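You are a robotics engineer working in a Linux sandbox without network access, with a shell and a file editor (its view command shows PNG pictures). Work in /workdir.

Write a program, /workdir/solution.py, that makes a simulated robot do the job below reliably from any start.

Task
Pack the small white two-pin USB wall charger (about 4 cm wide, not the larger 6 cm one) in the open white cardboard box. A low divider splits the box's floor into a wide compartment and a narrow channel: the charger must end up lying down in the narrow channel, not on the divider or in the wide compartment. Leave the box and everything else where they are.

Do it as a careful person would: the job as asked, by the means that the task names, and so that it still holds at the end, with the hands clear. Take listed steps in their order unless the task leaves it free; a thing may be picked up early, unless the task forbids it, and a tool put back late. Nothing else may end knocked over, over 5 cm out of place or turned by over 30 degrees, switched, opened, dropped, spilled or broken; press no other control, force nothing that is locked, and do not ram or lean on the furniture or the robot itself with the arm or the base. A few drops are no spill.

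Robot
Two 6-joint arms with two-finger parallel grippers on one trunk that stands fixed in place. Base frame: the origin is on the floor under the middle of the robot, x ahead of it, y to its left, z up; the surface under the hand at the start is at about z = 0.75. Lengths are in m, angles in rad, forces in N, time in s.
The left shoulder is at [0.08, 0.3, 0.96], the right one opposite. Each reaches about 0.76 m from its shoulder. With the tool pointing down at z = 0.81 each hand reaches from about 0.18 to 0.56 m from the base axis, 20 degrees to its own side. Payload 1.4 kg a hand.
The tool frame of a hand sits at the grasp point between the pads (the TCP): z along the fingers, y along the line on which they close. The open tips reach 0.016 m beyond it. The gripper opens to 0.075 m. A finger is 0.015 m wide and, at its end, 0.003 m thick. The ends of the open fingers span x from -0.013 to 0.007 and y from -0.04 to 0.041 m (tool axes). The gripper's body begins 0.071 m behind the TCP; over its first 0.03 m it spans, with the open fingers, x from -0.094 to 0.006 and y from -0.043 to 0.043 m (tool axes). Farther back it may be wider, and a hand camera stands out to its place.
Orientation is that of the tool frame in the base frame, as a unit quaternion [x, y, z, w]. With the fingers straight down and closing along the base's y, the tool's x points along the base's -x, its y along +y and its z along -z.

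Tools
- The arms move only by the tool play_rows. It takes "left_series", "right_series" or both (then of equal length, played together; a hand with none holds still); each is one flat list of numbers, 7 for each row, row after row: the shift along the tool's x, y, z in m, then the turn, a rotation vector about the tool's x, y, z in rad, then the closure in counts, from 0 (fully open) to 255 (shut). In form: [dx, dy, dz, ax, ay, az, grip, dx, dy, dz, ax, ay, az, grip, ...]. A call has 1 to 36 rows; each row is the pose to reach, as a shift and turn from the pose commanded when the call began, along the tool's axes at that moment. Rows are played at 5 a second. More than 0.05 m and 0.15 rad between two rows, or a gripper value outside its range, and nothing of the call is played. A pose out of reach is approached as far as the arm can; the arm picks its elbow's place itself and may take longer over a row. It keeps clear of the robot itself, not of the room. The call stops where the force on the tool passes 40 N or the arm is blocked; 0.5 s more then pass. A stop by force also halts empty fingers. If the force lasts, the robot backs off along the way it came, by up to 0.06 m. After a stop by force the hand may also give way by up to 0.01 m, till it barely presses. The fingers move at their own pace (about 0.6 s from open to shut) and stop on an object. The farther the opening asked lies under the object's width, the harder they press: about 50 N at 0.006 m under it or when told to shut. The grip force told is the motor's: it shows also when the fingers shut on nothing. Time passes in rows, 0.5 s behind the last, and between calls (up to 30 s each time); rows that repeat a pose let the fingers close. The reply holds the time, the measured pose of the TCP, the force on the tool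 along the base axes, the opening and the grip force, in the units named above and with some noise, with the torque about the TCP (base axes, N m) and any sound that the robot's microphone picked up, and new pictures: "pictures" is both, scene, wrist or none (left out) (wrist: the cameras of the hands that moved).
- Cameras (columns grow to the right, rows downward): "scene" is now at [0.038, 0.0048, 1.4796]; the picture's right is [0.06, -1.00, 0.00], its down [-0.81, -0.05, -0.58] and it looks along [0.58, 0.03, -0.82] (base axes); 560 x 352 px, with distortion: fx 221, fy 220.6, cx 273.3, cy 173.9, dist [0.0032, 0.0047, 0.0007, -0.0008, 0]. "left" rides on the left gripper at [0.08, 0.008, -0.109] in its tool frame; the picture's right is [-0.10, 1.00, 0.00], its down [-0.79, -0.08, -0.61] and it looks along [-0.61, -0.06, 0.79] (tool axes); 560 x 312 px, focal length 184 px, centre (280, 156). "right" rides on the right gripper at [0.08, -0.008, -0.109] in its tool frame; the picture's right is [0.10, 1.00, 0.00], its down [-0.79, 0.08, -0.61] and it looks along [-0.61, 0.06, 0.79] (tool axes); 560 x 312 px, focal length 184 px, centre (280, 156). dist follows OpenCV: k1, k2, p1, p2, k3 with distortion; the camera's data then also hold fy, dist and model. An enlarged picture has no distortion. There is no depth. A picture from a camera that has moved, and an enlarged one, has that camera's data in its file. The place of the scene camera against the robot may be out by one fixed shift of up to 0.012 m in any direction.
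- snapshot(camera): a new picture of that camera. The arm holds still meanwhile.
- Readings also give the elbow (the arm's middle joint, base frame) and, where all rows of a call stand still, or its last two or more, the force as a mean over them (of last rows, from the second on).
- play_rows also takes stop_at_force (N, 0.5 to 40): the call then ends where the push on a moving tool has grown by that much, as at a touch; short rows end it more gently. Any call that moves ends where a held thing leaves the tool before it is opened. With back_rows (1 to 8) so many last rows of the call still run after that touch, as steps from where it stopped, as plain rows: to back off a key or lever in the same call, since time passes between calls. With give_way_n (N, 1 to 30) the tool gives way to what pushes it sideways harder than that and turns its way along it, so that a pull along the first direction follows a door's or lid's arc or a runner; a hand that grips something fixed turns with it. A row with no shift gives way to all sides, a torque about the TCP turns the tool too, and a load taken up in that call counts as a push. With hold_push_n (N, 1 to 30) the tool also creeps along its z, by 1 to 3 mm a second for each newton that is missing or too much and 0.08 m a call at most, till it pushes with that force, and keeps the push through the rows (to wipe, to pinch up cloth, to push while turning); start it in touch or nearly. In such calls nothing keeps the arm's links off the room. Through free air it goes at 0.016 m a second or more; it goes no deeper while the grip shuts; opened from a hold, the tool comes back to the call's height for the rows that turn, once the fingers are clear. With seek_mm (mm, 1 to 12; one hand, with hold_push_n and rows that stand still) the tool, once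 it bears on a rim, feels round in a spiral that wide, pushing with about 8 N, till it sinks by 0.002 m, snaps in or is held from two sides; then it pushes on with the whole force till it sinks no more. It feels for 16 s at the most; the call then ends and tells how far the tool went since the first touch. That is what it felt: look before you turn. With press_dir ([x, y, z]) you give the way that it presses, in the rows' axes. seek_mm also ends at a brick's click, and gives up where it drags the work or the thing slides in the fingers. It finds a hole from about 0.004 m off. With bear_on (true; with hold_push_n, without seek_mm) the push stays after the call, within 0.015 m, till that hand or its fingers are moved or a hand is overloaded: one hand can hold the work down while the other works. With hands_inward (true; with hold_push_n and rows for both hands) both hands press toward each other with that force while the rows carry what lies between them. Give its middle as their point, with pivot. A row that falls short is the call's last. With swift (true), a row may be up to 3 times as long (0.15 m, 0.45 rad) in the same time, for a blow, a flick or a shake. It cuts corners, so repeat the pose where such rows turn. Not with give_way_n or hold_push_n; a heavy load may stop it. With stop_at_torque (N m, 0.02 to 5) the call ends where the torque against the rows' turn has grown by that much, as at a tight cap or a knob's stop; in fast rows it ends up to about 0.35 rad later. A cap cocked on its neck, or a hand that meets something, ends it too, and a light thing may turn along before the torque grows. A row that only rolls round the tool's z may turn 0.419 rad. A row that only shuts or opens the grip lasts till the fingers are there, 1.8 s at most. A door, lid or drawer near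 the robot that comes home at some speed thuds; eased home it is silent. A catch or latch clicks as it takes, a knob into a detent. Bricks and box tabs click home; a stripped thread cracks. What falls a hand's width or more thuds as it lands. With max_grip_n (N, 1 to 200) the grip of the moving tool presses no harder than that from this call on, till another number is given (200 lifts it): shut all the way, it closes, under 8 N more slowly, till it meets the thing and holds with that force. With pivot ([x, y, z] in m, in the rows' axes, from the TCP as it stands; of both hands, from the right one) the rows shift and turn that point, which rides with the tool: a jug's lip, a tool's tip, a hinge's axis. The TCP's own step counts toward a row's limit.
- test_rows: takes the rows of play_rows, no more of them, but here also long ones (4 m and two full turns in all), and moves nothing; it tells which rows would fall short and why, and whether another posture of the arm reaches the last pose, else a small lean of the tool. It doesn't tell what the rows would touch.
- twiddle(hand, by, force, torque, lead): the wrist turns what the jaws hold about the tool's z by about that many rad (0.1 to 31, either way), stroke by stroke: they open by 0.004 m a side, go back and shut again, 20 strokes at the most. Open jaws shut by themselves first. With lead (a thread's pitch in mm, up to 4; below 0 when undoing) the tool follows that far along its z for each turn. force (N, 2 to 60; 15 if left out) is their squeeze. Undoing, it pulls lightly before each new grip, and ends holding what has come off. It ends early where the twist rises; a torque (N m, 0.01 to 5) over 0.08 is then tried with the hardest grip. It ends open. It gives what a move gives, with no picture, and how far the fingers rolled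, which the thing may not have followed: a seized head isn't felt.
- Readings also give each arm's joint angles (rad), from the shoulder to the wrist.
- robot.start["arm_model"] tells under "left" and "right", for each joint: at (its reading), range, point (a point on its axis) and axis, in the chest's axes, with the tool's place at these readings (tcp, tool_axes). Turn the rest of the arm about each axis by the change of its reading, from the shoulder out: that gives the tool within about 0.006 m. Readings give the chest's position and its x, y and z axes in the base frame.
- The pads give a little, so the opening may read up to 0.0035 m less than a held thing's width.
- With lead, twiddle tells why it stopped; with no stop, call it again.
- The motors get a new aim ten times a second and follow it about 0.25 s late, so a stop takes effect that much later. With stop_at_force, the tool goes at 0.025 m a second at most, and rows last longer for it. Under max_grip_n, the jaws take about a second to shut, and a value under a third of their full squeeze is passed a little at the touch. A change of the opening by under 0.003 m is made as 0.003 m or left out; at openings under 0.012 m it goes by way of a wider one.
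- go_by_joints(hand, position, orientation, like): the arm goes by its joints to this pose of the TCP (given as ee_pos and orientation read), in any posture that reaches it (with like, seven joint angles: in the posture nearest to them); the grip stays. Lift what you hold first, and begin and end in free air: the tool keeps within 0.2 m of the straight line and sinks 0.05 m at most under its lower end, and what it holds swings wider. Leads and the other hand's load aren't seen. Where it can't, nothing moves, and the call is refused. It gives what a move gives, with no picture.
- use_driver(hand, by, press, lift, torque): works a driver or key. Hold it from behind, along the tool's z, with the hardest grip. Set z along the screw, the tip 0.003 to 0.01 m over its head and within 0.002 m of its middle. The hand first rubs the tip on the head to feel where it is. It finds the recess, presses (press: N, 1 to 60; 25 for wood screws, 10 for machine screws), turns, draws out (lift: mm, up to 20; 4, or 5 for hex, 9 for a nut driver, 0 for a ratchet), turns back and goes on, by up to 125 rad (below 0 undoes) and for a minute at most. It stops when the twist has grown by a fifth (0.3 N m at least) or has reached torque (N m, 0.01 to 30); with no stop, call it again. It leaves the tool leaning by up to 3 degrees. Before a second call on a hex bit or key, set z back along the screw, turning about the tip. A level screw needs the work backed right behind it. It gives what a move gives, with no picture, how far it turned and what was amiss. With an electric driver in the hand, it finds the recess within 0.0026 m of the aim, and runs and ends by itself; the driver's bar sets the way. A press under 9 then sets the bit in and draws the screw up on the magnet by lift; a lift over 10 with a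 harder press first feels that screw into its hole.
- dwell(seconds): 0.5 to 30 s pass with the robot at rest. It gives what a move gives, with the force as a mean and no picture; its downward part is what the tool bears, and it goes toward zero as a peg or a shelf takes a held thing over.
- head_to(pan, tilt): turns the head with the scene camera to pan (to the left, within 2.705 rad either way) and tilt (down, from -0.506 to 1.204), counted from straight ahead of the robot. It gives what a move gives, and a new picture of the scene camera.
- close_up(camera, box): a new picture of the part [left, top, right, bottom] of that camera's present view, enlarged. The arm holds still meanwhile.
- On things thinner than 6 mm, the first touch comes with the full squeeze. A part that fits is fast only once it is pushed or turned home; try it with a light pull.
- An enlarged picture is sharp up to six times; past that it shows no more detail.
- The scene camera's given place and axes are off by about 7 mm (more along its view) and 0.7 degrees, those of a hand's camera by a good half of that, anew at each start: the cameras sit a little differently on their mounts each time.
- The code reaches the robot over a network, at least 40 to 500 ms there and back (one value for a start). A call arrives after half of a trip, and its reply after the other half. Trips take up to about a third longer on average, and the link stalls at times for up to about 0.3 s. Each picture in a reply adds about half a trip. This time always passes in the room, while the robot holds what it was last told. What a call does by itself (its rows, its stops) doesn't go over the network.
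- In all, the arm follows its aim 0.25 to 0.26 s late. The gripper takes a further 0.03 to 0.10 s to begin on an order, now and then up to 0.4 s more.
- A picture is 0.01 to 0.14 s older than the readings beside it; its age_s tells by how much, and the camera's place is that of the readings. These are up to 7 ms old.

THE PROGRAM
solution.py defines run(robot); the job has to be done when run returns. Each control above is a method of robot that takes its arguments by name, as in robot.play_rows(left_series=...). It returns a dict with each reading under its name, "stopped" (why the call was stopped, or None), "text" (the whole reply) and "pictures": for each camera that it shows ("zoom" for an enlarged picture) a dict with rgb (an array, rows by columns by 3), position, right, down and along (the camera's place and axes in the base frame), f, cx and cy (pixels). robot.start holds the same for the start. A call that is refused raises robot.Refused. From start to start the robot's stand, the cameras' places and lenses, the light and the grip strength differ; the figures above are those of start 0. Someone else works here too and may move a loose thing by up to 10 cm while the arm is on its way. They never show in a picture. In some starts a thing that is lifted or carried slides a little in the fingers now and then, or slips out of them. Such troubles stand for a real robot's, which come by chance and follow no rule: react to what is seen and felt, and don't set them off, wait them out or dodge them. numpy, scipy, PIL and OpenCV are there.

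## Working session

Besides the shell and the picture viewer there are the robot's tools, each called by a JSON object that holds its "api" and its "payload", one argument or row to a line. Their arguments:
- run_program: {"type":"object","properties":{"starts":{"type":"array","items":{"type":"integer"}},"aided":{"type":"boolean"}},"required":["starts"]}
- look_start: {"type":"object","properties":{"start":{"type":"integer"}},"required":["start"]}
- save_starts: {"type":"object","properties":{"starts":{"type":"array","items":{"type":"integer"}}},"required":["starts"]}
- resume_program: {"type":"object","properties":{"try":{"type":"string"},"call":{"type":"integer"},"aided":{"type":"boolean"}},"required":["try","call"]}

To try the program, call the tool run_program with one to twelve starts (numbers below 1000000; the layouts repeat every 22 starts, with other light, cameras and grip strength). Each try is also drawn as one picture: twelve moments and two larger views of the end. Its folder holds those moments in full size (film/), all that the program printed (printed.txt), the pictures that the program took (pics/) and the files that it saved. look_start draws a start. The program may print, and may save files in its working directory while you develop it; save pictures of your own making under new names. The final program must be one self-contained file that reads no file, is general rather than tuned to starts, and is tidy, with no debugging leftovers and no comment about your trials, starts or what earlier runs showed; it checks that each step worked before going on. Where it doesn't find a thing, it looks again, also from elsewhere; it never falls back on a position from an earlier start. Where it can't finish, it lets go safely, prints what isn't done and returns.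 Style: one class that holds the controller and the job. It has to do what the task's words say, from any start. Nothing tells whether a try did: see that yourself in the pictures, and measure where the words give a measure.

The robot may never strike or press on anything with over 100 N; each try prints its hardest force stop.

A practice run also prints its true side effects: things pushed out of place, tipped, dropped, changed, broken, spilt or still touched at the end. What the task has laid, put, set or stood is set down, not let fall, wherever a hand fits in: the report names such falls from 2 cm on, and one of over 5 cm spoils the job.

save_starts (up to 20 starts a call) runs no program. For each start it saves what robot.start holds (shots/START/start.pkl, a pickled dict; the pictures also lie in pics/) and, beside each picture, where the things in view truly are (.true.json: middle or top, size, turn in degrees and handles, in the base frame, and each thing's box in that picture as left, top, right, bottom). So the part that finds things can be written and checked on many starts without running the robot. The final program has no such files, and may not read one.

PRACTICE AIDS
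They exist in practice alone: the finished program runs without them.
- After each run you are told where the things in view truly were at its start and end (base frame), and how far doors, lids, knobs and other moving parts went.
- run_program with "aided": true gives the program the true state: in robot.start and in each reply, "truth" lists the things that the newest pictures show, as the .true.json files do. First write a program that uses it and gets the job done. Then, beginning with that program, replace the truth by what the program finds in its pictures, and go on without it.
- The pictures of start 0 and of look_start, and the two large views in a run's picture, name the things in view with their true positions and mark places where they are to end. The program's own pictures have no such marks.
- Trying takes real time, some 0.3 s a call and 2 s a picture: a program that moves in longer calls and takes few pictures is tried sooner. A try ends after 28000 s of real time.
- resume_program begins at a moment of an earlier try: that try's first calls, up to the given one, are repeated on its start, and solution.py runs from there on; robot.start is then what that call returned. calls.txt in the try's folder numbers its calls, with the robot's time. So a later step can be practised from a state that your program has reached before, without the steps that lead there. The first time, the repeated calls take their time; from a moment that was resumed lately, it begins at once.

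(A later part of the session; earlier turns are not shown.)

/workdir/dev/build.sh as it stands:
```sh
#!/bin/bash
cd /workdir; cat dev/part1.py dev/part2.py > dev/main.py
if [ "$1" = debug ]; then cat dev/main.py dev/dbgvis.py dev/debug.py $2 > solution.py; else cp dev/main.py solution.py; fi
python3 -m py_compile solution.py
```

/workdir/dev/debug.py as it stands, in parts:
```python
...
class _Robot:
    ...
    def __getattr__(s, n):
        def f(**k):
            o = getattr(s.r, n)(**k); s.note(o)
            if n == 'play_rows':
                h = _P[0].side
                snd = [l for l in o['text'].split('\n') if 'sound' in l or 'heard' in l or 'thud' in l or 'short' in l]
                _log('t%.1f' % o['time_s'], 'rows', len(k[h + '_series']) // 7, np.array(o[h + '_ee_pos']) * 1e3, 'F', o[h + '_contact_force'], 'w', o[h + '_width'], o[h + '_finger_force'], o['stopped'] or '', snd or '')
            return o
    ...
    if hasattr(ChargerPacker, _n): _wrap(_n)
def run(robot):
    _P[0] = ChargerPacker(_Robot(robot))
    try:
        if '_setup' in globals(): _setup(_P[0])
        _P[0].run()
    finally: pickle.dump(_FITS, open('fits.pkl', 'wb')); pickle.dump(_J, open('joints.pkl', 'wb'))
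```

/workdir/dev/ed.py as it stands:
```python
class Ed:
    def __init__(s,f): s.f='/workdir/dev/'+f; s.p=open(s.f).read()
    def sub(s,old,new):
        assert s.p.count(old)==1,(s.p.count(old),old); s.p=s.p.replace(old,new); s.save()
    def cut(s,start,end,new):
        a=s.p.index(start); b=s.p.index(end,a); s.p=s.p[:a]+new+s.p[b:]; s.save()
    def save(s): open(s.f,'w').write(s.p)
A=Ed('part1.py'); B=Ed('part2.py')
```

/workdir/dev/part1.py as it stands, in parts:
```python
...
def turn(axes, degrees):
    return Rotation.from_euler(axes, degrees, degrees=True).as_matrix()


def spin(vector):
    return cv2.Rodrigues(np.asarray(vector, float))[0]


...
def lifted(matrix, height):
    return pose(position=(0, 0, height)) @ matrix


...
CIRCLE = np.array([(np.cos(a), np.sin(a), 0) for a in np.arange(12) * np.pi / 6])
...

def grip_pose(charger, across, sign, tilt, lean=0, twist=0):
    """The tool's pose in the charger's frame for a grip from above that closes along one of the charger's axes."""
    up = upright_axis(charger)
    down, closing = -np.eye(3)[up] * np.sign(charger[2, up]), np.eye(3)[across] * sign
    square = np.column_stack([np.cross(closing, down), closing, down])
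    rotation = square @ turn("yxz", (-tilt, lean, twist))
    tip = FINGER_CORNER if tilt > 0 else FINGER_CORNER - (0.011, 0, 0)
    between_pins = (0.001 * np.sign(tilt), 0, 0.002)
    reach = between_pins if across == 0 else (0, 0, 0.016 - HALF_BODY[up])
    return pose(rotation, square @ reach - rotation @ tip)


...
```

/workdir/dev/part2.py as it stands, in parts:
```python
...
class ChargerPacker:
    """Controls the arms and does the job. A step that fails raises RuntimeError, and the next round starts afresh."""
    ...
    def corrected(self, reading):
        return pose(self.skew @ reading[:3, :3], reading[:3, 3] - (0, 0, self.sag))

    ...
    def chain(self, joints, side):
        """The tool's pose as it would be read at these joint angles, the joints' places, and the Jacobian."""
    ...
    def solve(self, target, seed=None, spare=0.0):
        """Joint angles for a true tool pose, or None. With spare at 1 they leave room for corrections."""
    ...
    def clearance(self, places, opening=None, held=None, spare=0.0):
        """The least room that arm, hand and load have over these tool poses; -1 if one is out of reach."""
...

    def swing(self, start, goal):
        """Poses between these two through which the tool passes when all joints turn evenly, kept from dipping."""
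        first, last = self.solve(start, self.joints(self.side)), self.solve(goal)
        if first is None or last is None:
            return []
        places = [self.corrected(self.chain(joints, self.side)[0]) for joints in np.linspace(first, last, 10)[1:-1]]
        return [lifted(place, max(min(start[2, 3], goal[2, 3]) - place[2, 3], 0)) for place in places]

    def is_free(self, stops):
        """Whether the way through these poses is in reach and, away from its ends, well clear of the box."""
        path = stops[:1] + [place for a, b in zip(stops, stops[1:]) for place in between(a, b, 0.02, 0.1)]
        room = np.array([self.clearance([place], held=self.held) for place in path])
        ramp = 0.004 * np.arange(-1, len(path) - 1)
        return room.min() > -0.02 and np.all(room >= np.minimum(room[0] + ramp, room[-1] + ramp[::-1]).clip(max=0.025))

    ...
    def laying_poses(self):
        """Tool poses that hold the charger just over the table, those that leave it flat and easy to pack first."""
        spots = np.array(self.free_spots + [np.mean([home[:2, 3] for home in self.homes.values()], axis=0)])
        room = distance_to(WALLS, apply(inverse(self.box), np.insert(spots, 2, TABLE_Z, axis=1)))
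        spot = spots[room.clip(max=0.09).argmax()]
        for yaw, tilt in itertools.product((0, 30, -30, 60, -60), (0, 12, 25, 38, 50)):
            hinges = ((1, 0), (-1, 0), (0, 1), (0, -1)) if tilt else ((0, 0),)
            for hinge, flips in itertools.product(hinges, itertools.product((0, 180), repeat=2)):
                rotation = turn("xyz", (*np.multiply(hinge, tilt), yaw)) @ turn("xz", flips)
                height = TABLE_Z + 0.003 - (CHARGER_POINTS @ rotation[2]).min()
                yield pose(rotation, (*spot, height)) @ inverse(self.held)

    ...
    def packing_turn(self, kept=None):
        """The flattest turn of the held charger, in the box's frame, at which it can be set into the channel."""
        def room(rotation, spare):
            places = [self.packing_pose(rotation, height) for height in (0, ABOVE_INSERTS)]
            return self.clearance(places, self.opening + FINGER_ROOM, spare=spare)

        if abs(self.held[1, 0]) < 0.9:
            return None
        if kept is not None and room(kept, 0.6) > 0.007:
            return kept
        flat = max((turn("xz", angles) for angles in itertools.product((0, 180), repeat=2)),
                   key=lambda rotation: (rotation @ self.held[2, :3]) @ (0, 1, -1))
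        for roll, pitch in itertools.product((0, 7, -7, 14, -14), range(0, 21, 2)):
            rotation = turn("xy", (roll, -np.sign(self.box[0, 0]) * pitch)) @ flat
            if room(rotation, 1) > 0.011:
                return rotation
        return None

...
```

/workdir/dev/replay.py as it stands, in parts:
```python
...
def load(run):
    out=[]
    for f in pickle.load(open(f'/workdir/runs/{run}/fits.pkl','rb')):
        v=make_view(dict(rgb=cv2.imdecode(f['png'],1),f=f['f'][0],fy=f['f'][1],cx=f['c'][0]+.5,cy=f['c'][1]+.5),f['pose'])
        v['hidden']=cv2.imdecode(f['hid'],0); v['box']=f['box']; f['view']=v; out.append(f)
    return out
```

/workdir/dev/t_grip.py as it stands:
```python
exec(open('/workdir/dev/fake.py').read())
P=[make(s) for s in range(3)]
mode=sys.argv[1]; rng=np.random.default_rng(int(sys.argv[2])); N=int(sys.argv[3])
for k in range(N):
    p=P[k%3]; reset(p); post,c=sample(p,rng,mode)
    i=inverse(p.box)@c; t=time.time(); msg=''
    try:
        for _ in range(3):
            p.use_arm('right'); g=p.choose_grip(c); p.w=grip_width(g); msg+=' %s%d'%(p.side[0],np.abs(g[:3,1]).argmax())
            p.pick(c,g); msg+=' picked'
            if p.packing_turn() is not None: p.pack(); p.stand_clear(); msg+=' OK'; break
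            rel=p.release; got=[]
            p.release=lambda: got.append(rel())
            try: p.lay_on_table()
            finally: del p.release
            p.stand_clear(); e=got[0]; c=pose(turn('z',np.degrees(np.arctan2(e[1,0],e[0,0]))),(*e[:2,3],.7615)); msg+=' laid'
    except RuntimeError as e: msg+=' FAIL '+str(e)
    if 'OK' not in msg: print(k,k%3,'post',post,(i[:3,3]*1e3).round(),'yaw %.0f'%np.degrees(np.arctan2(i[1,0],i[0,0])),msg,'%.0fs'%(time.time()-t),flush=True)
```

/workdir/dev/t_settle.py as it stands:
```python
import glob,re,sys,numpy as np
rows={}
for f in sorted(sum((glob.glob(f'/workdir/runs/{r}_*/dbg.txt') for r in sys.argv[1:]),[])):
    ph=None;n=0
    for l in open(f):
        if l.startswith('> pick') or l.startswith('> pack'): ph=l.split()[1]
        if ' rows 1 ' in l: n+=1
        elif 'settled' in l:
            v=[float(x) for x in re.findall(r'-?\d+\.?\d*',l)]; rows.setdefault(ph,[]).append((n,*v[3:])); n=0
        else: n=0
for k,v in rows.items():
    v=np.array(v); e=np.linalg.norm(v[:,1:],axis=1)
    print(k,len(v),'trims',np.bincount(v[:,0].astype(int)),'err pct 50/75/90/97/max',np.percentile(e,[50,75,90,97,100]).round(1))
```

```bash
cd /workdir && python3 - <<'E'
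exec(open('/workdir/dev/ed.py').read())
B.cut("    def swing(self","    def is_free",'''    def swing(self, start, goal):
        """Poses between these two for which all joints turn about evenly, raised where room is short."""
        first, last = self.solve(start, self.joints(self.side)), self.solve(goal)
        if first is not None and last is not None:
            for joints in np.linspace(first, last, 10)[1:-1]:
                place = self.corrected(self.chain(joints, self.side)[0])
                yield max((lifted(place, height) for height in (0, 0.02, 0.04, 0.07, 0.1)),
                          key=lambda raised: min(self.clearance([raised], held=self.held), 0.04))

''')
B.sub("itertools.product((0, 30, -30, 60, -60), (0, 12, 25, 38, 50)):","itertools.product((0, 30, -30, 60, -60, 90), (0, 12, 25, 38, 50)):")
B.sub("""            hinges = ((1, 0), (-1, 0), (0, 1), (0, -1)) if tilt else ((0, 0),)
            for hinge, flips in itertools.product(hinges, itertools.product((0, 180), repeat=2)):
                rotation = turn("xyz", (*np.multiply(hinge, tilt), yaw)) @ turn("xz", flips)
""","""            for hinge, flat in itertools.product(CIRCLE if tilt else CIRCLE[:1], FLAT_TURNS):
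                rotation = spin(hinge * np.radians(tilt)) @ turn("z", yaw) @ flat
""")
B.sub("""        flat = max((turn("xz", angles) for angles in itertools.product((0, 180), repeat=2)),
                   key=lambda rotation: (rotation @ self.held[2, :3]) @ (0, 1, -1))
""","""        flat = max(FLAT_TURNS, key=lambda rotation: (rotation @ self.held[2, :3]) @ (0, 1, -1))
""")
A.sub("\n\n\ndef grip_pose(","\nFLAT_TURNS = [turn(\"xz\", angles) for angles in itertools.product((0, 180), repeat=2)]\n\n\ndef grip_pose(")
D=Ed('debug.py')
D.sub("""                h = _P[0].side
""","""                h = _P[0].side
                _J.append(dict(t=o['time_s'], n=len(k[h + '_series']) // 7, before=_P[0].joints(h), after=np.delete(o[h + '_joint angles'], 2), want=_W[0], F=o[h + '_contact_force'])); _W[0] = None
""")
D.sub("def run(robot):","""_W = [None]; _ap = ChargerPacker.aim_past
def _aim_past(self, joints, step, *a):
    _W[0] = (joints, step); return _ap(self, joints, step, *a)
ChargerPacker.aim_past = _aim_past
def run(robot):""")
E
dev/build.sh debug
export OMP_NUM_THREADS=1; timeout 550 python3 dev/t_grip.py table 1 90 > /tmp/a.txt 2>&1 & timeout 550 python3 dev/t_grip.py box 0 60; wait; echo; cat /tmp/a.txt
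```

```text
1 1 post 0 [-40. -22.  14.] yaw -23  FAIL there is no room to grip the charger 4s
9 0 post 0 [ -27. -110.   36.] yaw -21  FAIL there is no room to grip the charger 4s
11 2 post 0 [52. -1. 14.] yaw -2  FAIL there is no room to grip the charger 7s
14 2 post 2 [ 96. 128.  45.] yaw -12  FAIL there is no room to grip the charger 7s
15 0 post 0 [ -4. -75.  14.] yaw -10  FAIL there is no room to grip the charger 4s
19 1 post 0 [-48. -72.  14.] yaw 155  FAIL there is no room to grip the charger 4s
20 2 post 1 [-75. -59.  22.] yaw 81  FAIL there is no room to grip the charger 4s
22 1 post 0 [-45.  57.  36.] yaw 149  r1 picked FAIL a pose is out of reach 4s
26 2 post 0 [-37. -89.  14.] yaw -2  r0 picked FAIL a pose is out of reach 4s
29 2 post 1 [-21. 115.  22.] yaw 60  r2 picked FAIL there is no free way for the hand 3s
30 0 post 0 [-61.   7.  14.] yaw -152  r0 picked FAIL there is no free way for the hand 4s
37 1 post 0 [-24. -49.  14.] yaw -31  FAIL there is no room to grip the charger 4s
41 2 post 0 [-72.  57.  36.] yaw 41  r0 picked FAIL a pose is out of reach 4s
46 1 post 0 [-66. -30.  14.] yaw -149  FAIL there is no room to grip the charger 4s
47 2 post 1 [ 45. -62.  22.] yaw 158  r2 picked FAIL a pose is out of reach 4s
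56 2 post 1 [ -5. -68.  22.] yaw -149  FAIL there is no room to grip the charger 3s
```

{"api": "run_program", "payload": {
  "starts": [108,109,110,111,112,113,114,115,116,117,118,119]
}}

```text
start 108: the program ran to its end; ended at 75 s after 42 calls; force stops 0; side effects: none; picture: runs/014_start108/film.png
truly, at the start (base frame, m): small USB charger middle [0.331, 0.0, 0.761], turned -90.0 degrees; narrow box compartment top [0.567, -0.001, 0.753], turned -93.0 degrees; white box middle [0.562, -0.1, 0.825], turned -93.0 degrees; thick USB cable middle [0.67, 0.116, 0.759]; cotton bud sachet middle [0.783, -0.231, 0.762], turned -34.0 degrees; battery charger cord middle [0.771, 0.152, 0.761]
truly, at the end (base frame, m): small USB charger middle [0.563, -0.001, 0.765], turned -93.0 degrees; narrow box compartment top [0.567, -0.001, 0.753], turned -93.0 degrees; white box middle [0.562, -0.1, 0.825], turned -93.0 degrees; thick USB cable middle [0.67, 0.116, 0.759]; battery charger plug middle [0.739, 0.099, 0.755], turned 100.0 degrees; battery charger cord middle [0.771, 0.152, 0.761]
The charger lies in the narrow channel.

start 109: the program ran to its end; ended at 72 s after 59 calls; force stops 0; side effects: none; picture: runs/014_start109/film.png
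truly, at the start (base frame, m): small USB charger middle [0.331, 0.0, 0.761], turned -90.0 degrees; narrow box compartment top [0.567, -0.001, 0.753], turned -93.0 degrees; white box middle [0.562, -0.1, 0.825], turned -93.0 degrees; thick USB cable middle [0.67, 0.116, 0.759]; cotton bud sachet middle [0.783, -0.231, 0.762], turned -34.0 degrees; battery charger cord middle [0.771, 0.152, 0.761]
truly, at the end (base frame, m): small USB charger middle [0.561, 0.0, 0.765], turned -91.0 degrees; narrow box compartment top [0.567, -0.001, 0.753], turned -93.0 degrees; white box middle [0.562, -0.1, 0.825], turned -93.0 degrees; thick USB cable middle [0.67, 0.116, 0.759]; battery charger plug middle [0.739, 0.099, 0.755], turned 100.0 degrees; battery charger cord middle [0.771, 0.152, 0.761]
The charger lies in the narrow channel.

start 110: the program ran to its end; ended at 63 s after 40 calls; force stops 0; side effects: none; picture: runs/014_start110/film.png
truly, at the start (base frame, m): small USB charger middle [0.331, -0.05, 0.761], turned -90.0 degrees; narrow box compartment top [0.567, -0.051, 0.753], turned -93.0 degrees; white box middle [0.562, -0.15, 0.825], turned -93.0 degrees; thick USB cable middle [0.67, 0.066, 0.759]; battery charger cord middle [0.771, 0.102, 0.761]; battery charger plug middle [0.739, 0.049, 0.755], turned 100.0 degrees
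truly, at the end (base frame, m): small USB charger middle [0.562, -0.048, 0.765], turned -93.0 degrees; narrow box compartment top [0.567, -0.051, 0.753], turned -93.0 degrees; white box middle [0.562, -0.15, 0.825], turned -93.0 degrees; thick USB cable middle [0.67, 0.066, 0.759]; battery charger cord middle [0.771, 0.102, 0.761]
The charger lies in the narrow channel.

start 111: the program ran to its end; ended at 66 s after 41 calls; force stops 0; side effects: none; picture: runs/014_start111/film.png
truly, at the start (base frame, m): small USB charger middle [0.331, 0.05, 0.761], turned -90.0 degrees; narrow box compartment top [0.567, 0.049, 0.753], turned -93.0 degrees; white box middle [0.562, -0.05, 0.825], turned -93.0 degrees; thick USB cable middle [0.67, 0.166, 0.759]; battery charger cord middle [0.771, 0.202, 0.761]; cotton bud sachet middle [0.783, -0.181, 0.762], turned -34.0 degrees; battery charger middle [0.793, 0.119, 0.765], turned 178.0 degrees
truly, at the end (base frame, m): small USB charger middle [0.563, 0.049, 0.765], turned -91.0 degrees; narrow box compartment top [0.567, 0.049, 0.753], turned -93.0 degrees; thick USB cable middle [0.67, 0.166, 0.759]; white box middle [0.562, -0.051, 0.825], turned -93.0 degrees; battery charger plug middle [0.739, 0.149, 0.755], turned 100.0 degrees; battery charger cord middle [0.771, 0.202, 0.761]; battery charger middle [0.793, 0.119, 0.765], turned 178.0 degrees
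The charger lies in the narrow channel.

start 112: the program ran to its end; ended at 61 s after 43 calls; force stops 0; side effects: none; picture: runs/014_start112/film.png
truly, at the start (base frame, m): small USB charger middle [0.331, 0.0, 0.761], turned -90.0 degrees; narrow box compartment top [0.567, -0.001, 0.753], turned -93.0 degrees; white box middle [0.562, -0.1, 0.825], turned -93.0 degrees; thick USB cable middle [0.67, 0.116, 0.759]; cotton bud sachet middle [0.783, -0.231, 0.762], turned -34.0 degrees; battery charger cord middle [0.771, 0.152, 0.761]
truly, at the end (base frame, m): small USB charger middle [0.562, -0.001, 0.765], turned -93.0 degrees; narrow box compartment top [0.567, -0.001, 0.753], turned -93.0 degrees; white box middle [0.562, -0.1, 0.825], turned -93.0 degrees; thick USB cable middle [0.67, 0.116, 0.759]; battery charger plug middle [0.739, 0.099, 0.755], turned 100.0 degrees; battery charger cord middle [0.771, 0.152, 0.761]
The charger lies in the narrow channel.

start 113: the program ran to its end; ended at 70 s after 47 calls; force stops 0; side effects: none; picture: runs/014_start113/film.png
truly, at the start (base frame, m): small USB charger middle [0.331, -0.05, 0.761], turned -90.0 degrees; narrow box compartment top [0.567, -0.051, 0.753], turned -93.0 degrees; white box middle [0.562, -0.15, 0.825], turned -93.0 degrees; thick USB cable middle [0.67, 0.066, 0.759]; battery charger cord middle [0.771, 0.102, 0.761]
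truly, at the end (base frame, m): small USB charger middle [0.564, -0.05, 0.765], turned -93.0 degrees; narrow box compartment top [0.567, -0.051, 0.753], turned -93.0 degrees; white box middle [0.563, -0.15, 0.825], turned -93.0 degrees; thick USB cable middle [0.67, 0.066, 0.759]; battery charger cord middle [0.771, 0.102, 0.761]; battery charger plug middle [0.739, 0.049, 0.755], turned 100.0 degrees
The charger lies in the narrow channel.

start 114: the program ran to its end; ended at 78 s after 52 calls; force stops 0; side effects: none; picture: runs/014_start114/film.png
truly, at the start (base frame, m): small USB charger middle [0.331, 0.05, 0.761], turned -90.0 degrees; narrow box compartment top [0.567, 0.049, 0.753], turned -93.0 degrees; white box middle [0.562, -0.05, 0.825], turned -93.0 degrees; thick USB cable middle [0.67, 0.166, 0.759]; battery charger cord middle [0.771, 0.202, 0.761]; cotton bud sachet middle [0.783, -0.181, 0.762], turned -34.0 degrees
truly, at the end (base frame, m): small USB charger middle [0.561, 0.05, 0.765], turned -92.0 degrees; narrow box compartment top [0.567, 0.049, 0.753], turned -93.0 degrees; thick USB cable middle [0.67, 0.166, 0.759]; white box middle [0.563, -0.05, 0.825], turned -93.0 degrees; battery charger plug middle [0.739, 0.149, 0.755], turned 100.0 degrees; battery charger cord middle [0.771, 0.202, 0.761]
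The charger lies in the narrow channel.

start 115: the program ran to its end; ended at 71 s after 39 calls; force stops 0; side effects: none; picture: runs/014_start115/film.png
truly, at the start (base frame, m): small USB charger middle [0.331, 0.0, 0.761], turned -90.0 degrees; white box middle [0.562, -0.1, 0.825], turned -93.0 degrees; thick USB cable middle [0.67, 0.116, 0.759]; cotton bud sachet middle [0.783, -0.231, 0.762], turned -34.0 degrees; battery charger plug middle [0.739, 0.099, 0.755], turned 100.0 degrees; battery charger cord middle [0.771, 0.152, 0.761]
truly, at the end (base frame, m): small USB charger middle [0.56, 0.0, 0.765], turned -91.0 degrees; narrow box compartment top [0.567, -0.001, 0.753], turned -93.0 degrees; white box middle [0.562, -0.101, 0.825], turned -93.0 degrees; thick USB cable middle [0.67, 0.116, 0.759]; battery charger plug middle [0.739, 0.099, 0.755], turned 100.0 degrees; battery charger cord middle [0.771, 0.152, 0.761]
The charger lies in the narrow channel.

start 116: the program ran to its end; ended at 66 s after 39 calls; force stops 0; side effects: none; picture: runs/014_start116/film.png
truly, at the start (base frame, m): small USB charger middle [0.331, -0.05, 0.761], turned -90.0 degrees; narrow box compartment top [0.567, -0.051, 0.753], turned -93.0 degrees; white box middle [0.562, -0.15, 0.825], turned -93.0 degrees; thick USB cable middle [0.67, 0.066, 0.759]; battery charger cord middle [0.771, 0.102, 0.761]; battery charger plug middle [0.739, 0.049, 0.755], turned 100.0 degrees
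truly, at the end (base frame, m): small USB charger middle [0.561, -0.049, 0.765], turned -92.0 degrees; narrow box compartment top [0.567, -0.051, 0.753], turned -93.0 degrees; white box middle [0.562, -0.15, 0.825], turned -93.0 degrees; thick USB cable middle [0.67, 0.066, 0.759]; battery charger cord middle [0.771, 0.102, 0.761]; battery charger plug middle [0.739, 0.049, 0.755], turned 100.0 degrees
The charger lies in the narrow channel.

start 117: the program ran to its end; ended at 66 s after 42 calls; force stops 0; side effects: none; picture: runs/014_start117/film.png
truly, at the start (base frame, m): small USB charger middle [0.331, 0.05, 0.761], turned -90.0 degrees; white box middle [0.562, -0.05, 0.825], turned -93.0 degrees; thick USB cable middle [0.67, 0.166, 0.759]; battery charger plug middle [0.739, 0.149, 0.755], turned 100.0 degrees; battery charger cord middle [0.771, 0.202, 0.761]; cotton bud sachet middle [0.783, -0.181, 0.762], turned -34.0 degrees
truly, at the end (base frame, m): small USB charger middle [0.563, 0.049, 0.765], turned -91.0 degrees; narrow box compartment top [0.567, 0.049, 0.753], turned -93.0 degrees; thick USB cable middle [0.67, 0.166, 0.759]; white box middle [0.562, -0.051, 0.825], turned -93.0 degrees; battery charger plug middle [0.739, 0.149, 0.755], turned 100.0 degrees; battery charger cord middle [0.771, 0.202, 0.761]
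The charger lies in the narrow channel.

start 118: the program ran to its end; ended at 55 s after 39 calls; force stops 0; side effects: none; picture: runs/014_start118/film.png
truly, at the start (base frame, m): small USB charger middle [0.331, 0.0, 0.761], turned -90.0 degrees; narrow box compartment top [0.567, -0.001, 0.753], turned -93.0 degrees; white box middle [0.562, -0.1, 0.825], turned -93.0 degrees; thick USB cable middle [0.67, 0.116, 0.759]; cotton bud sachet middle [0.783, -0.231, 0.762], turned -34.0 degrees; battery charger plug middle [0.739, 0.099, 0.755], turned 100.0 degrees; battery charger cord middle [0.771, 0.152, 0.761]
truly, at the end (base frame, m): small USB charger middle [0.561, 0.0, 0.765], turned -92.0 degrees; narrow box compartment top [0.567, -0.001, 0.753], turned -93.0 degrees; white box middle [0.562, -0.1, 0.825], turned -93.0 degrees; thick USB cable middle [0.67, 0.116, 0.759]; battery charger plug middle [0.739, 0.099, 0.755], turned 100.0 degrees; battery charger cord middle [0.771, 0.152, 0.761]
The charger lies in the narrow channel.

start 119: the program ran to its end; ended at 53 s after 35 calls; force stops 0; side effects: none; picture: runs/014_start119/film.png
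truly, at the start (base frame, m): small USB charger middle [0.331, -0.05, 0.761], turned -90.0 degrees; narrow box compartment top [0.567, -0.051, 0.753], turned -93.0 degrees; white box middle [0.562, -0.15, 0.825], turned -93.0 degrees; thick USB cable middle [0.67, 0.066, 0.759]; battery charger cord middle [0.771, 0.102, 0.761]
truly, at the end (base frame, m): small USB charger middle [0.562, -0.049, 0.765], turned -92.0 degrees; narrow box compartment top [0.567, -0.051, 0.753], turned -93.0 degrees; white box middle [0.563, -0.15, 0.825], turned -93.0 degrees; thick USB cable middle [0.67, 0.066, 0.759]; battery charger cord middle [0.771, 0.102, 0.761]; battery charger plug middle [0.739, 0.049, 0.755], turned 100.0 degrees
The charger lies in the narrow channel.
```

```bash
cd /workdir && cp dev/part1.py keep/part1_014.py && cp dev/part2.py keep/part2_014.py; python3 dev/t_settle.py 014; cat > /tmp/j.py <<'E'
import pickle,glob,numpy as np
np.set_printoptions(precision=0,suppress=True,linewidth=200)
for f in sorted(glob.glob('/workdir/runs/014_*/joints.pkl'))[1:7:5]:
    print(f)
    for r in pickle.load(open(f,'rb')):
        if r['want'] is None: continue
        w,s=r['want']
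        print('%5.1f n%2d'%(r['t'],r['n']),'step',' '.join('%4.0f'%x for x in s*1e3),' moved',' '.join('%4.0f'%x for x in np.clip((r['after']-r['before'])*1e3,-999,999)),' err',' '.join('%4.0f'%x for x in (r['after']-w)*1e3),' elbow %.2f'%w[2])
E
python3 /tmp/j.py
```

```text
pick 27 trims [ 4 12  5  6] err pct 50/75/90/97/max [1.  1.2 1.3 1.5 1.8]
pack 35 trims [ 3  6  7 19] err pct 50/75/90/97/max [1.6 3.1 5.1 5.6 6.7]
/workdir/runs/014_start109/joints.pkl
 14.7 n20 step   10   13   -3  -16  -10  -17  moved  658  -96  472 -846 -518 -767  err   -2    0    3    2    2    1  elbow 2.10
 16.8 n 3 step   -2   38    5  -47   -4   13  moved   -5  112   26 -141  -13   35  err    2    1    5    2    1   -3  elbow 2.12
 17.6 n 1 step   -1   -0   -5   -3   -2    2  moved    0   -2    0   -7   -5    0  err    1   -2    5   -4   -3   -2  elbow 2.12
 18.4 n 1 step   -1    0   -5    6    3    4  moved   -2    2   -2    7    0    2  err   -1    2    3    1   -3   -2  elbow 2.12
 19.2 n 1 step    0   -0   -2   -3    3    2  moved    5    0   -3   -2    5    5  err    5    0   -1    1    2    3  elbow 2.12
 21.0 n 2 step   -1   31    5  -37    1    2  moved   -3   63   15  -79    0    2  err    0    3    3   -3   -2   -1  elbow 2.13
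 21.8 n 1 step   -2    0   -8    8   -3   -2  moved    0    0   -3    4   -3    0  err    2    0    5   -4   -0    2  elbow 2.13
 23.4 n 1 step   -3    0   -3    2    3   -2  moved   -4    0   -2    0    2   -7  err   -1    0    1   -2   -1   -5  elbow 2.13
 26.5 n 2 step   -0  -22   -6   27   -0   -0  moved    0  -42   -5   54    2    0  err   -0    3    6   -1    2    1  elbow 2.11
 31.3 n15 step   -8   52  -93   38   -1   -9  moved -262  405 -999  986  -25 -307  err    2   -6   11    5    4    1  elbow 0.69
 34.1 n 8 step    4   14   -3  -10    2    4  moved  -14  171   82 -168  -61   51  err   -1   -2    6   -1   -4    3  elbow 0.77
 37.0 n 4 step    7   52  -64   21   -1    5  moved   32  157 -150   37    0   21  err    2  -20   43  -13    2    2  elbow 0.59
 37.9 n 1 step   -1   -0   -1  -17   -1    2  moved   -2    5   -5  -19   -2    0  err   -1    5   -4   -2   -1   -2  elbow 0.63
 38.7 n 1 step   -0    0   -9   11   -1    0  moved   -2    0    9    3    0    0  err   -2    0   18   -8    1   -0  elbow 0.61
 39.5 n 1 step    2   -0  -17    8    1    0  moved    4    2   -4    9    2    0  err    2    2   13    1    1   -0  elbow 0.62
 41.8 n 1 step   -5    4  -30   11  -11   -1  moved   -5    0    2   -2   -9    0  err    0   -4   32  -13    2    1  elbow 0.60
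 42.6 n 1 step   -0   -0  -22    7   -3   -2  moved    1   -2    4   -3   -3   -4  err    1   -2   26  -10    0   -2  elbow 0.61
 43.4 n 1 step   -1    0  -22    6    2    4  moved   -1    4  -32   22    3    4  err   -0    4  -10   16    1    0  elbow 0.61
 44.2 n 1 step    1    0    1   -9   -2   -2  moved    5   -4   21  -19   -1    0  err    4   -4   20  -10    1    2  elbow 0.60
 46.4 n 1 step   -4   -0  -15    4   -3    4  moved   -4    0    2   -7    0   10  err    0    0   17  -11    3    6  elbow 0.61
 47.2 n 1 step   -1    0  -15    9    0   -7  moved    0    2  -14   18    3   -8  err    1    2    1    9    3   -1  elbow 0.61
 48.0 n 1 step   -3   -0   -5   -6   -7    3  moved   -1    7  -26   -2   -5    7  err    2    7  -21    4    2    4  elbow 0.61
 50.5 n 1 step   -2   -0    6    8    6  -10  moved   -2    3   24   10    9   -9  err    0    3   18    2    3    1  elbow 0.59
 51.3 n 1 step   -2    0  -26    4   -5   -5  moved   -4    4  -28    4   -6   -9  err   -2    4   -2   -0   -1   -4  elbow 0.58
 52.1 n 1 step    2   -0   -7    6    2    5  moved    6    5  -12   12    4    4  err    4    5   -5    6    2   -1  elbow 0.57
 54.9 n 4 step    0    7   10  -17   -1   -1  moved    0   39   30  -52    0   -7  err   -1   16  -20   20    3   -2  elbow 0.62
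 56.3 n 1 step   -4    0    2   12    1  -10  moved   -6   -7   28  -13   -4   -7  err   -2   -7   26  -25   -5    3  elbow 0.60
 57.1 n 1 step    1    0  -10   13    4    1  moved    4    0   -2    2    0    1  err    3    0    8  -11   -4    0  elbow 0.62
 57.9 n 1 step   -2    0   -9   14    4   -1  moved   -4    0    0    4    0   -3  err   -2    0    9  -10   -4   -2  elbow 0.62
 61.1 n 7 step   -0  -29   18   -7    1    3  moved   -1 -188  124  -12    4   14  err    0   -4   31  -16   -0   -3  elbow 0.70
 68.3 n24 step    4   15   12  -27   -0    4  moved -397 -819  999  135  614  997  err    0   -2    6   -1   -2    2  elbow 1.88
/workdir/runs/014_start114/joints.pkl
 15.9 n20 step   10   17  -10  -13   -9  -17  moved  770   40  262 -825 -494 -672  err   -4    2   -1    4   -4   -3  elbow 1.89
 18.4 n 3 step   -8   29   12  -37  -11   -3  moved  -25   82   45 -114  -33   -9  err   -1    2    2   -0    1   -3  elbow 1.93
 19.4 n 1 step    1    0   -8    9   -5   -1  moved    0    0   -5   11   -6   -3  err   -1    0    3    2   -1   -2  elbow 1.93
 21.7 n 2 step   -1   27    7  -37    2    2  moved    0   52   18  -73    7    3  err    2   -1    4    3    3    1  elbow 1.95
 22.7 n 1 step   -2   -0   -2   -3   -4   -1  moved   -2    0   -2   -7   -3    0  err    0    0   -0   -4    1    1  elbow 1.95
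 26.4 n 2 step    0  -19   -5   25   -0    0  moved    3  -33   -9   52    0    0  err    3    6    1    3    0    0  elbow 1.94
 31.7 n15 step  -10   39  -67   24   -0  -10  moved -303  271 -999  833   16 -337  err   -0  -10   22   -3    3    3  elbow 0.74
 34.9 n 7 step    3   15   -4   -9    0    4  moved   43  195   41 -206    0   39  err    1    0    7   -1    4    0  elbow 0.80
 38.4 n 4 step    6   28  -16  -14   -2   10  moved   25   86   -9  -87   -5   42  err    2  -15   27  -12    4    3  elbow 0.77
 39.5 n 1 step   -1   -0    7  -17   -2   -1  moved   -2   -4   35  -28    0   -2  err   -1   -4   28  -11    2   -1  elbow 0.80
 40.5 n 1 step    0    0  -18    3   -2    3  moved   -2   -2    0    0   -2    5  err   -2   -2   18   -3   -0    2  elbow 0.81
 41.4 n 1 step    2   -0  -17    2    0   -1  moved    4    2   -9    7    0   -3  err    2    2    8    5   -0   -2  elbow 0.81
 44.5 n 1 step    1    0  -11   -6   -1    9  moved    0    0    0   -9    0    5  err   -1    0   11   -3    1   -4  elbow 0.81
 45.5 n 1 step    1    0   -9    1    1    6  moved    0    0    0    0    0    0  err   -1    0    9   -1   -1   -6  elbow 0.81
 46.4 n 1 step    1    0   -9    1   -0    3  moved    0   -2    5   -4    0    0  err   -1   -2   14   -5    0   -3  elbow 0.81
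 49.4 n 1 step    1    0  -13    1    1    5  moved    0    2   -1    2    0    0  err   -1    2   12    1   -1   -5  elbow 0.81
 50.4 n 1 step    1    0  -14    2   -0    6  moved    0    0    0    2    0    0  err   -1    0   14    0    0   -6  elbow 0.81
 51.4 n 1 step    1   -0  -13    1   -2    5  moved    0   -2    1   -7   -2    3  err   -1   -2   14   -8    0   -2  elbow 0.81
 54.3 n 1 step    1   -0  -13    7   -1  -11  moved    0    2   -8   16    0  -14  err   -1    2    5    9    1   -3  elbow 0.81
 55.3 n 1 step    0    0   -6   -6   -0   -0  moved   -4    2  -16    0    0   -1  err   -4    2  -10    6    0   -1  elbow 0.81
 56.3 n 1 step    4    0    4   -2   -1    5  moved    4   -2   23   -9    0    7  err    0   -2   19   -7    1    2  elbow 0.81
 59.9 n 4 step   -0   13   -4   -9   -0    1  moved    0   51   -7  -33    0    3  err    0    3    3    8    1   -1  elbow 0.82
 61.7 n 1 step   -5    0    4    5    6  -16  moved   -6   -4   12    0    5  -12  err   -1   -4    8   -5   -1    4  elbow 0.82
 65.5 n 7 step   -2  -18  -10   23    1   -3  moved  -10 -138  -28  141    7  -16  err   -0   -1   10   -9   -1   -1  elbow 0.80
 73.7 n25 step    5   15   13  -28   -0    5  moved -499 -795  999  279  500  952  err   -1   -0    8   -6   -1   -4  elbow 1.91
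```

```bash
cd /workdir && cat > /tmp/j2.py <<'E'
import pickle,glob,numpy as np,sys
np.set_printoptions(precision=0,suppress=True,linewidth=200)
R=[]
for f in sorted(glob.glob('/workdir/runs/%s_*/joints.pkl'%sys.argv[1])):
    rr=[r for r in pickle.load(open(f,'rb')) if r['want'] is not None]
    R+=rr
    far=[r for r in rr if r['want'][0][2]<1.2]
    print(f[-14:-11],'J2 err',np.array([(r['after']-r['want'][0])[1]*1e3 for r in far if r['n']>1]),'J3 err',np.array([(r['after']-r['want'][0])[2]*1e3 for r in far if r['n']>1]),'trims(step,moved)',' '.join('%.0f>%.0f'%(r['want'][1][2]*1e3,(r['after']-r['before'])[2]*1e3) for r in far if r['n']==1))
for name,sel in (('far',lambda r:r['want'][0][2]<1.2),('near',lambda r:r['want'][0][2]>1.2)):
  for kind,s2 in (('trim',lambda r:r['n']==1),('move',lambda r:r['n']>1)):
    rr=[r for r in R if sel(r) and s2(r)]
    E=np.array([r['after']-r['want'][0] for r in rr])*1e3; S=np.array([r['want'][1] for r in rr])*1e3
    print(name,kind,len(rr))
    for lab,m in (('+',S>2),('-',S<-2),('0',abs(S)<=2)):
        print('  ',lab,' | '.join('%3d: %4.0f ±%2.0f'%(m[:,j].sum(),E[m[:,j],j].mean(),E[m[:,j],j].std()) if m[:,j].any() else ' '*13 for j in range(6)))
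E
python3 /tmp/j2.py 014
```

```text
108 J2 err [16. 13.  9.  5.  1.] J3 err [-19. -17. -12. -25.  10.] trims(step,moved) -7>-26 16>1 12>0 75>80 -9>-9
109 J2 err [ -6.  -2. -20.  16.  -4.] J3 err [ 11.   6.  43. -20.  31.] trims(step,moved) -1>-5 -9>9 -17>-4 -30>2 -22>4 -22>-32 1>21 -15>2 -15>-14 -5>-26 6>24 -26>-28 -7>-12 2>28 -10>-2 -9>0
110 J2 err [12.  1.  5.  1. -1.] J3 err [-5. 18. -6. -2.  5.] trims(step,moved) -6>-2 -2>-4 15>7 10>7
111 J2 err [3. 2. 3. 2. 3.] J3 err [-1.  5. -4. -4. 12.] trims(step,moved) 9>5 2>-2
112 J2 err [ 10. -11.  -9.  -6.  17.] J3 err [-14.  28.  16.   4. -26.] trims(step,moved) -1>-15 4>22 -10>-8 -14>-13 1>34 -24>-4 -23>-24 23>37
113 J2 err [ 2. -4. -4. -1.  9.] J3 err [13.  4. 11. -2. -2.] trims(step,moved) -15>-17 1>2 11>15 -5>4 -9>-11 6>6 -3>-6 20>26
114 J2 err [-10.   0. -15.   3.  -1.] J3 err [22.  7. 27.  3. 10.] trims(step,moved) 7>35 -18>0 -17>-9 -11>0 -9>0 -9>5 -13>-1 -14>0 -13>1 -13>-8 -6>-16 4>23 4>12
115 J2 err [24. 11. -2.  7. 11.] J3 err [-28. -20.  -0.  -0.  -0.] trims(step,moved) 6>0 6>1 6>0 1>-9 5>2
116 J2 err [14.  8.  4.  6. -3.] J3 err [-28. -15. -14. -12.  21.] trims(step,moved) 6>0 9>-8 9>21 20>5 15>21
117 J2 err [11.  3.  4. 12. 21.] J3 err [-14.   0.   1. -10. -11.] trims(step,moved) -8>-21 5>4 2>5 -6>-3 -8>-7 -0>0
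118 J2 err [  9.  -3.  -4. -12.   7.] J3 err [-9.  6. 14. 22. -3.] trims(step,moved) -5>-28 8>11 -1>-9 40>36 -4>2 -4>2 -6>-6
119 J2 err [ 9.  6. -0.  3.  8.] J3 err [  7.  -1.   6.   0. -10.] trims(step,moved) -4>-7 10>11
far trim 81
   +   8:    0 ± 1 |   1:   -4 ± 0 |  31:    2 ±11 |  33:    1 ±10 |  17:   -0 ± 3 |  24:   -0 ± 3
   -  19:   -0 ± 1 |   2:    3 ± 1 |  41:    4 ±12 |  37:    1 ± 8 |  35:    2 ± 3 |  24:   -1 ± 3
   0  54:   -0 ± 2 |  78:    0 ± 3 |   9:    2 ±14 |  11:   -3 ± 6 |  29:    0 ± 1 |  33:   -1 ± 2
far move 60
   +  19:    0 ± 1 |  47:    3 ± 9 |  14:    5 ±14 |  26:    6 ±10 |  11:   -0 ± 2 |  25:   -0 ± 2
   -  19:   -1 ± 1 |  12:    6 ± 8 |  40:    0 ±15 |  34:    2 ± 9 |  18:    4 ± 2 |  18:    0 ± 2
   0  22:   -0 ± 1 |   1:   -6 ± 0 |   6:   -9 ± 8 |               |  31:    1 ± 2 |  17:   -1 ± 1
near trim 40
   +   4:    1 ± 1 |               |   8:    1 ± 3 |  14:    2 ± 6 |  12:    0 ± 3 |   8:    1 ± 2
   -  11:    0 ± 2 |               |  23:    1 ± 3 |  21:   -1 ± 5 |  16:    1 ± 3 |  11:    1 ± 3
   0  25:    1 ± 2 |  40:   -0 ± 1 |   9:    1 ± 2 |   5:    4 ± 4 |  12:    0 ± 2 |  21:   -0 ± 2
near move 60
   +  25:    0 ± 2 |  48:    1 ± 3 |  34:    3 ± 4 |  12:    2 ± 3 |   1:   -0 ± 0 |  16:   -0 ± 3
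   -  13:    1 ± 1 |  12:    3 ± 2 |  20:    1 ± 2 |  48:    0 ± 5 |  24:    2 ± 3 |  20:    0 ± 3
   0  22:    0 ± 2 |               |   6:   -1 ± 3 |               |  35:    0 ± 2 |  24:    0 ± 2
```

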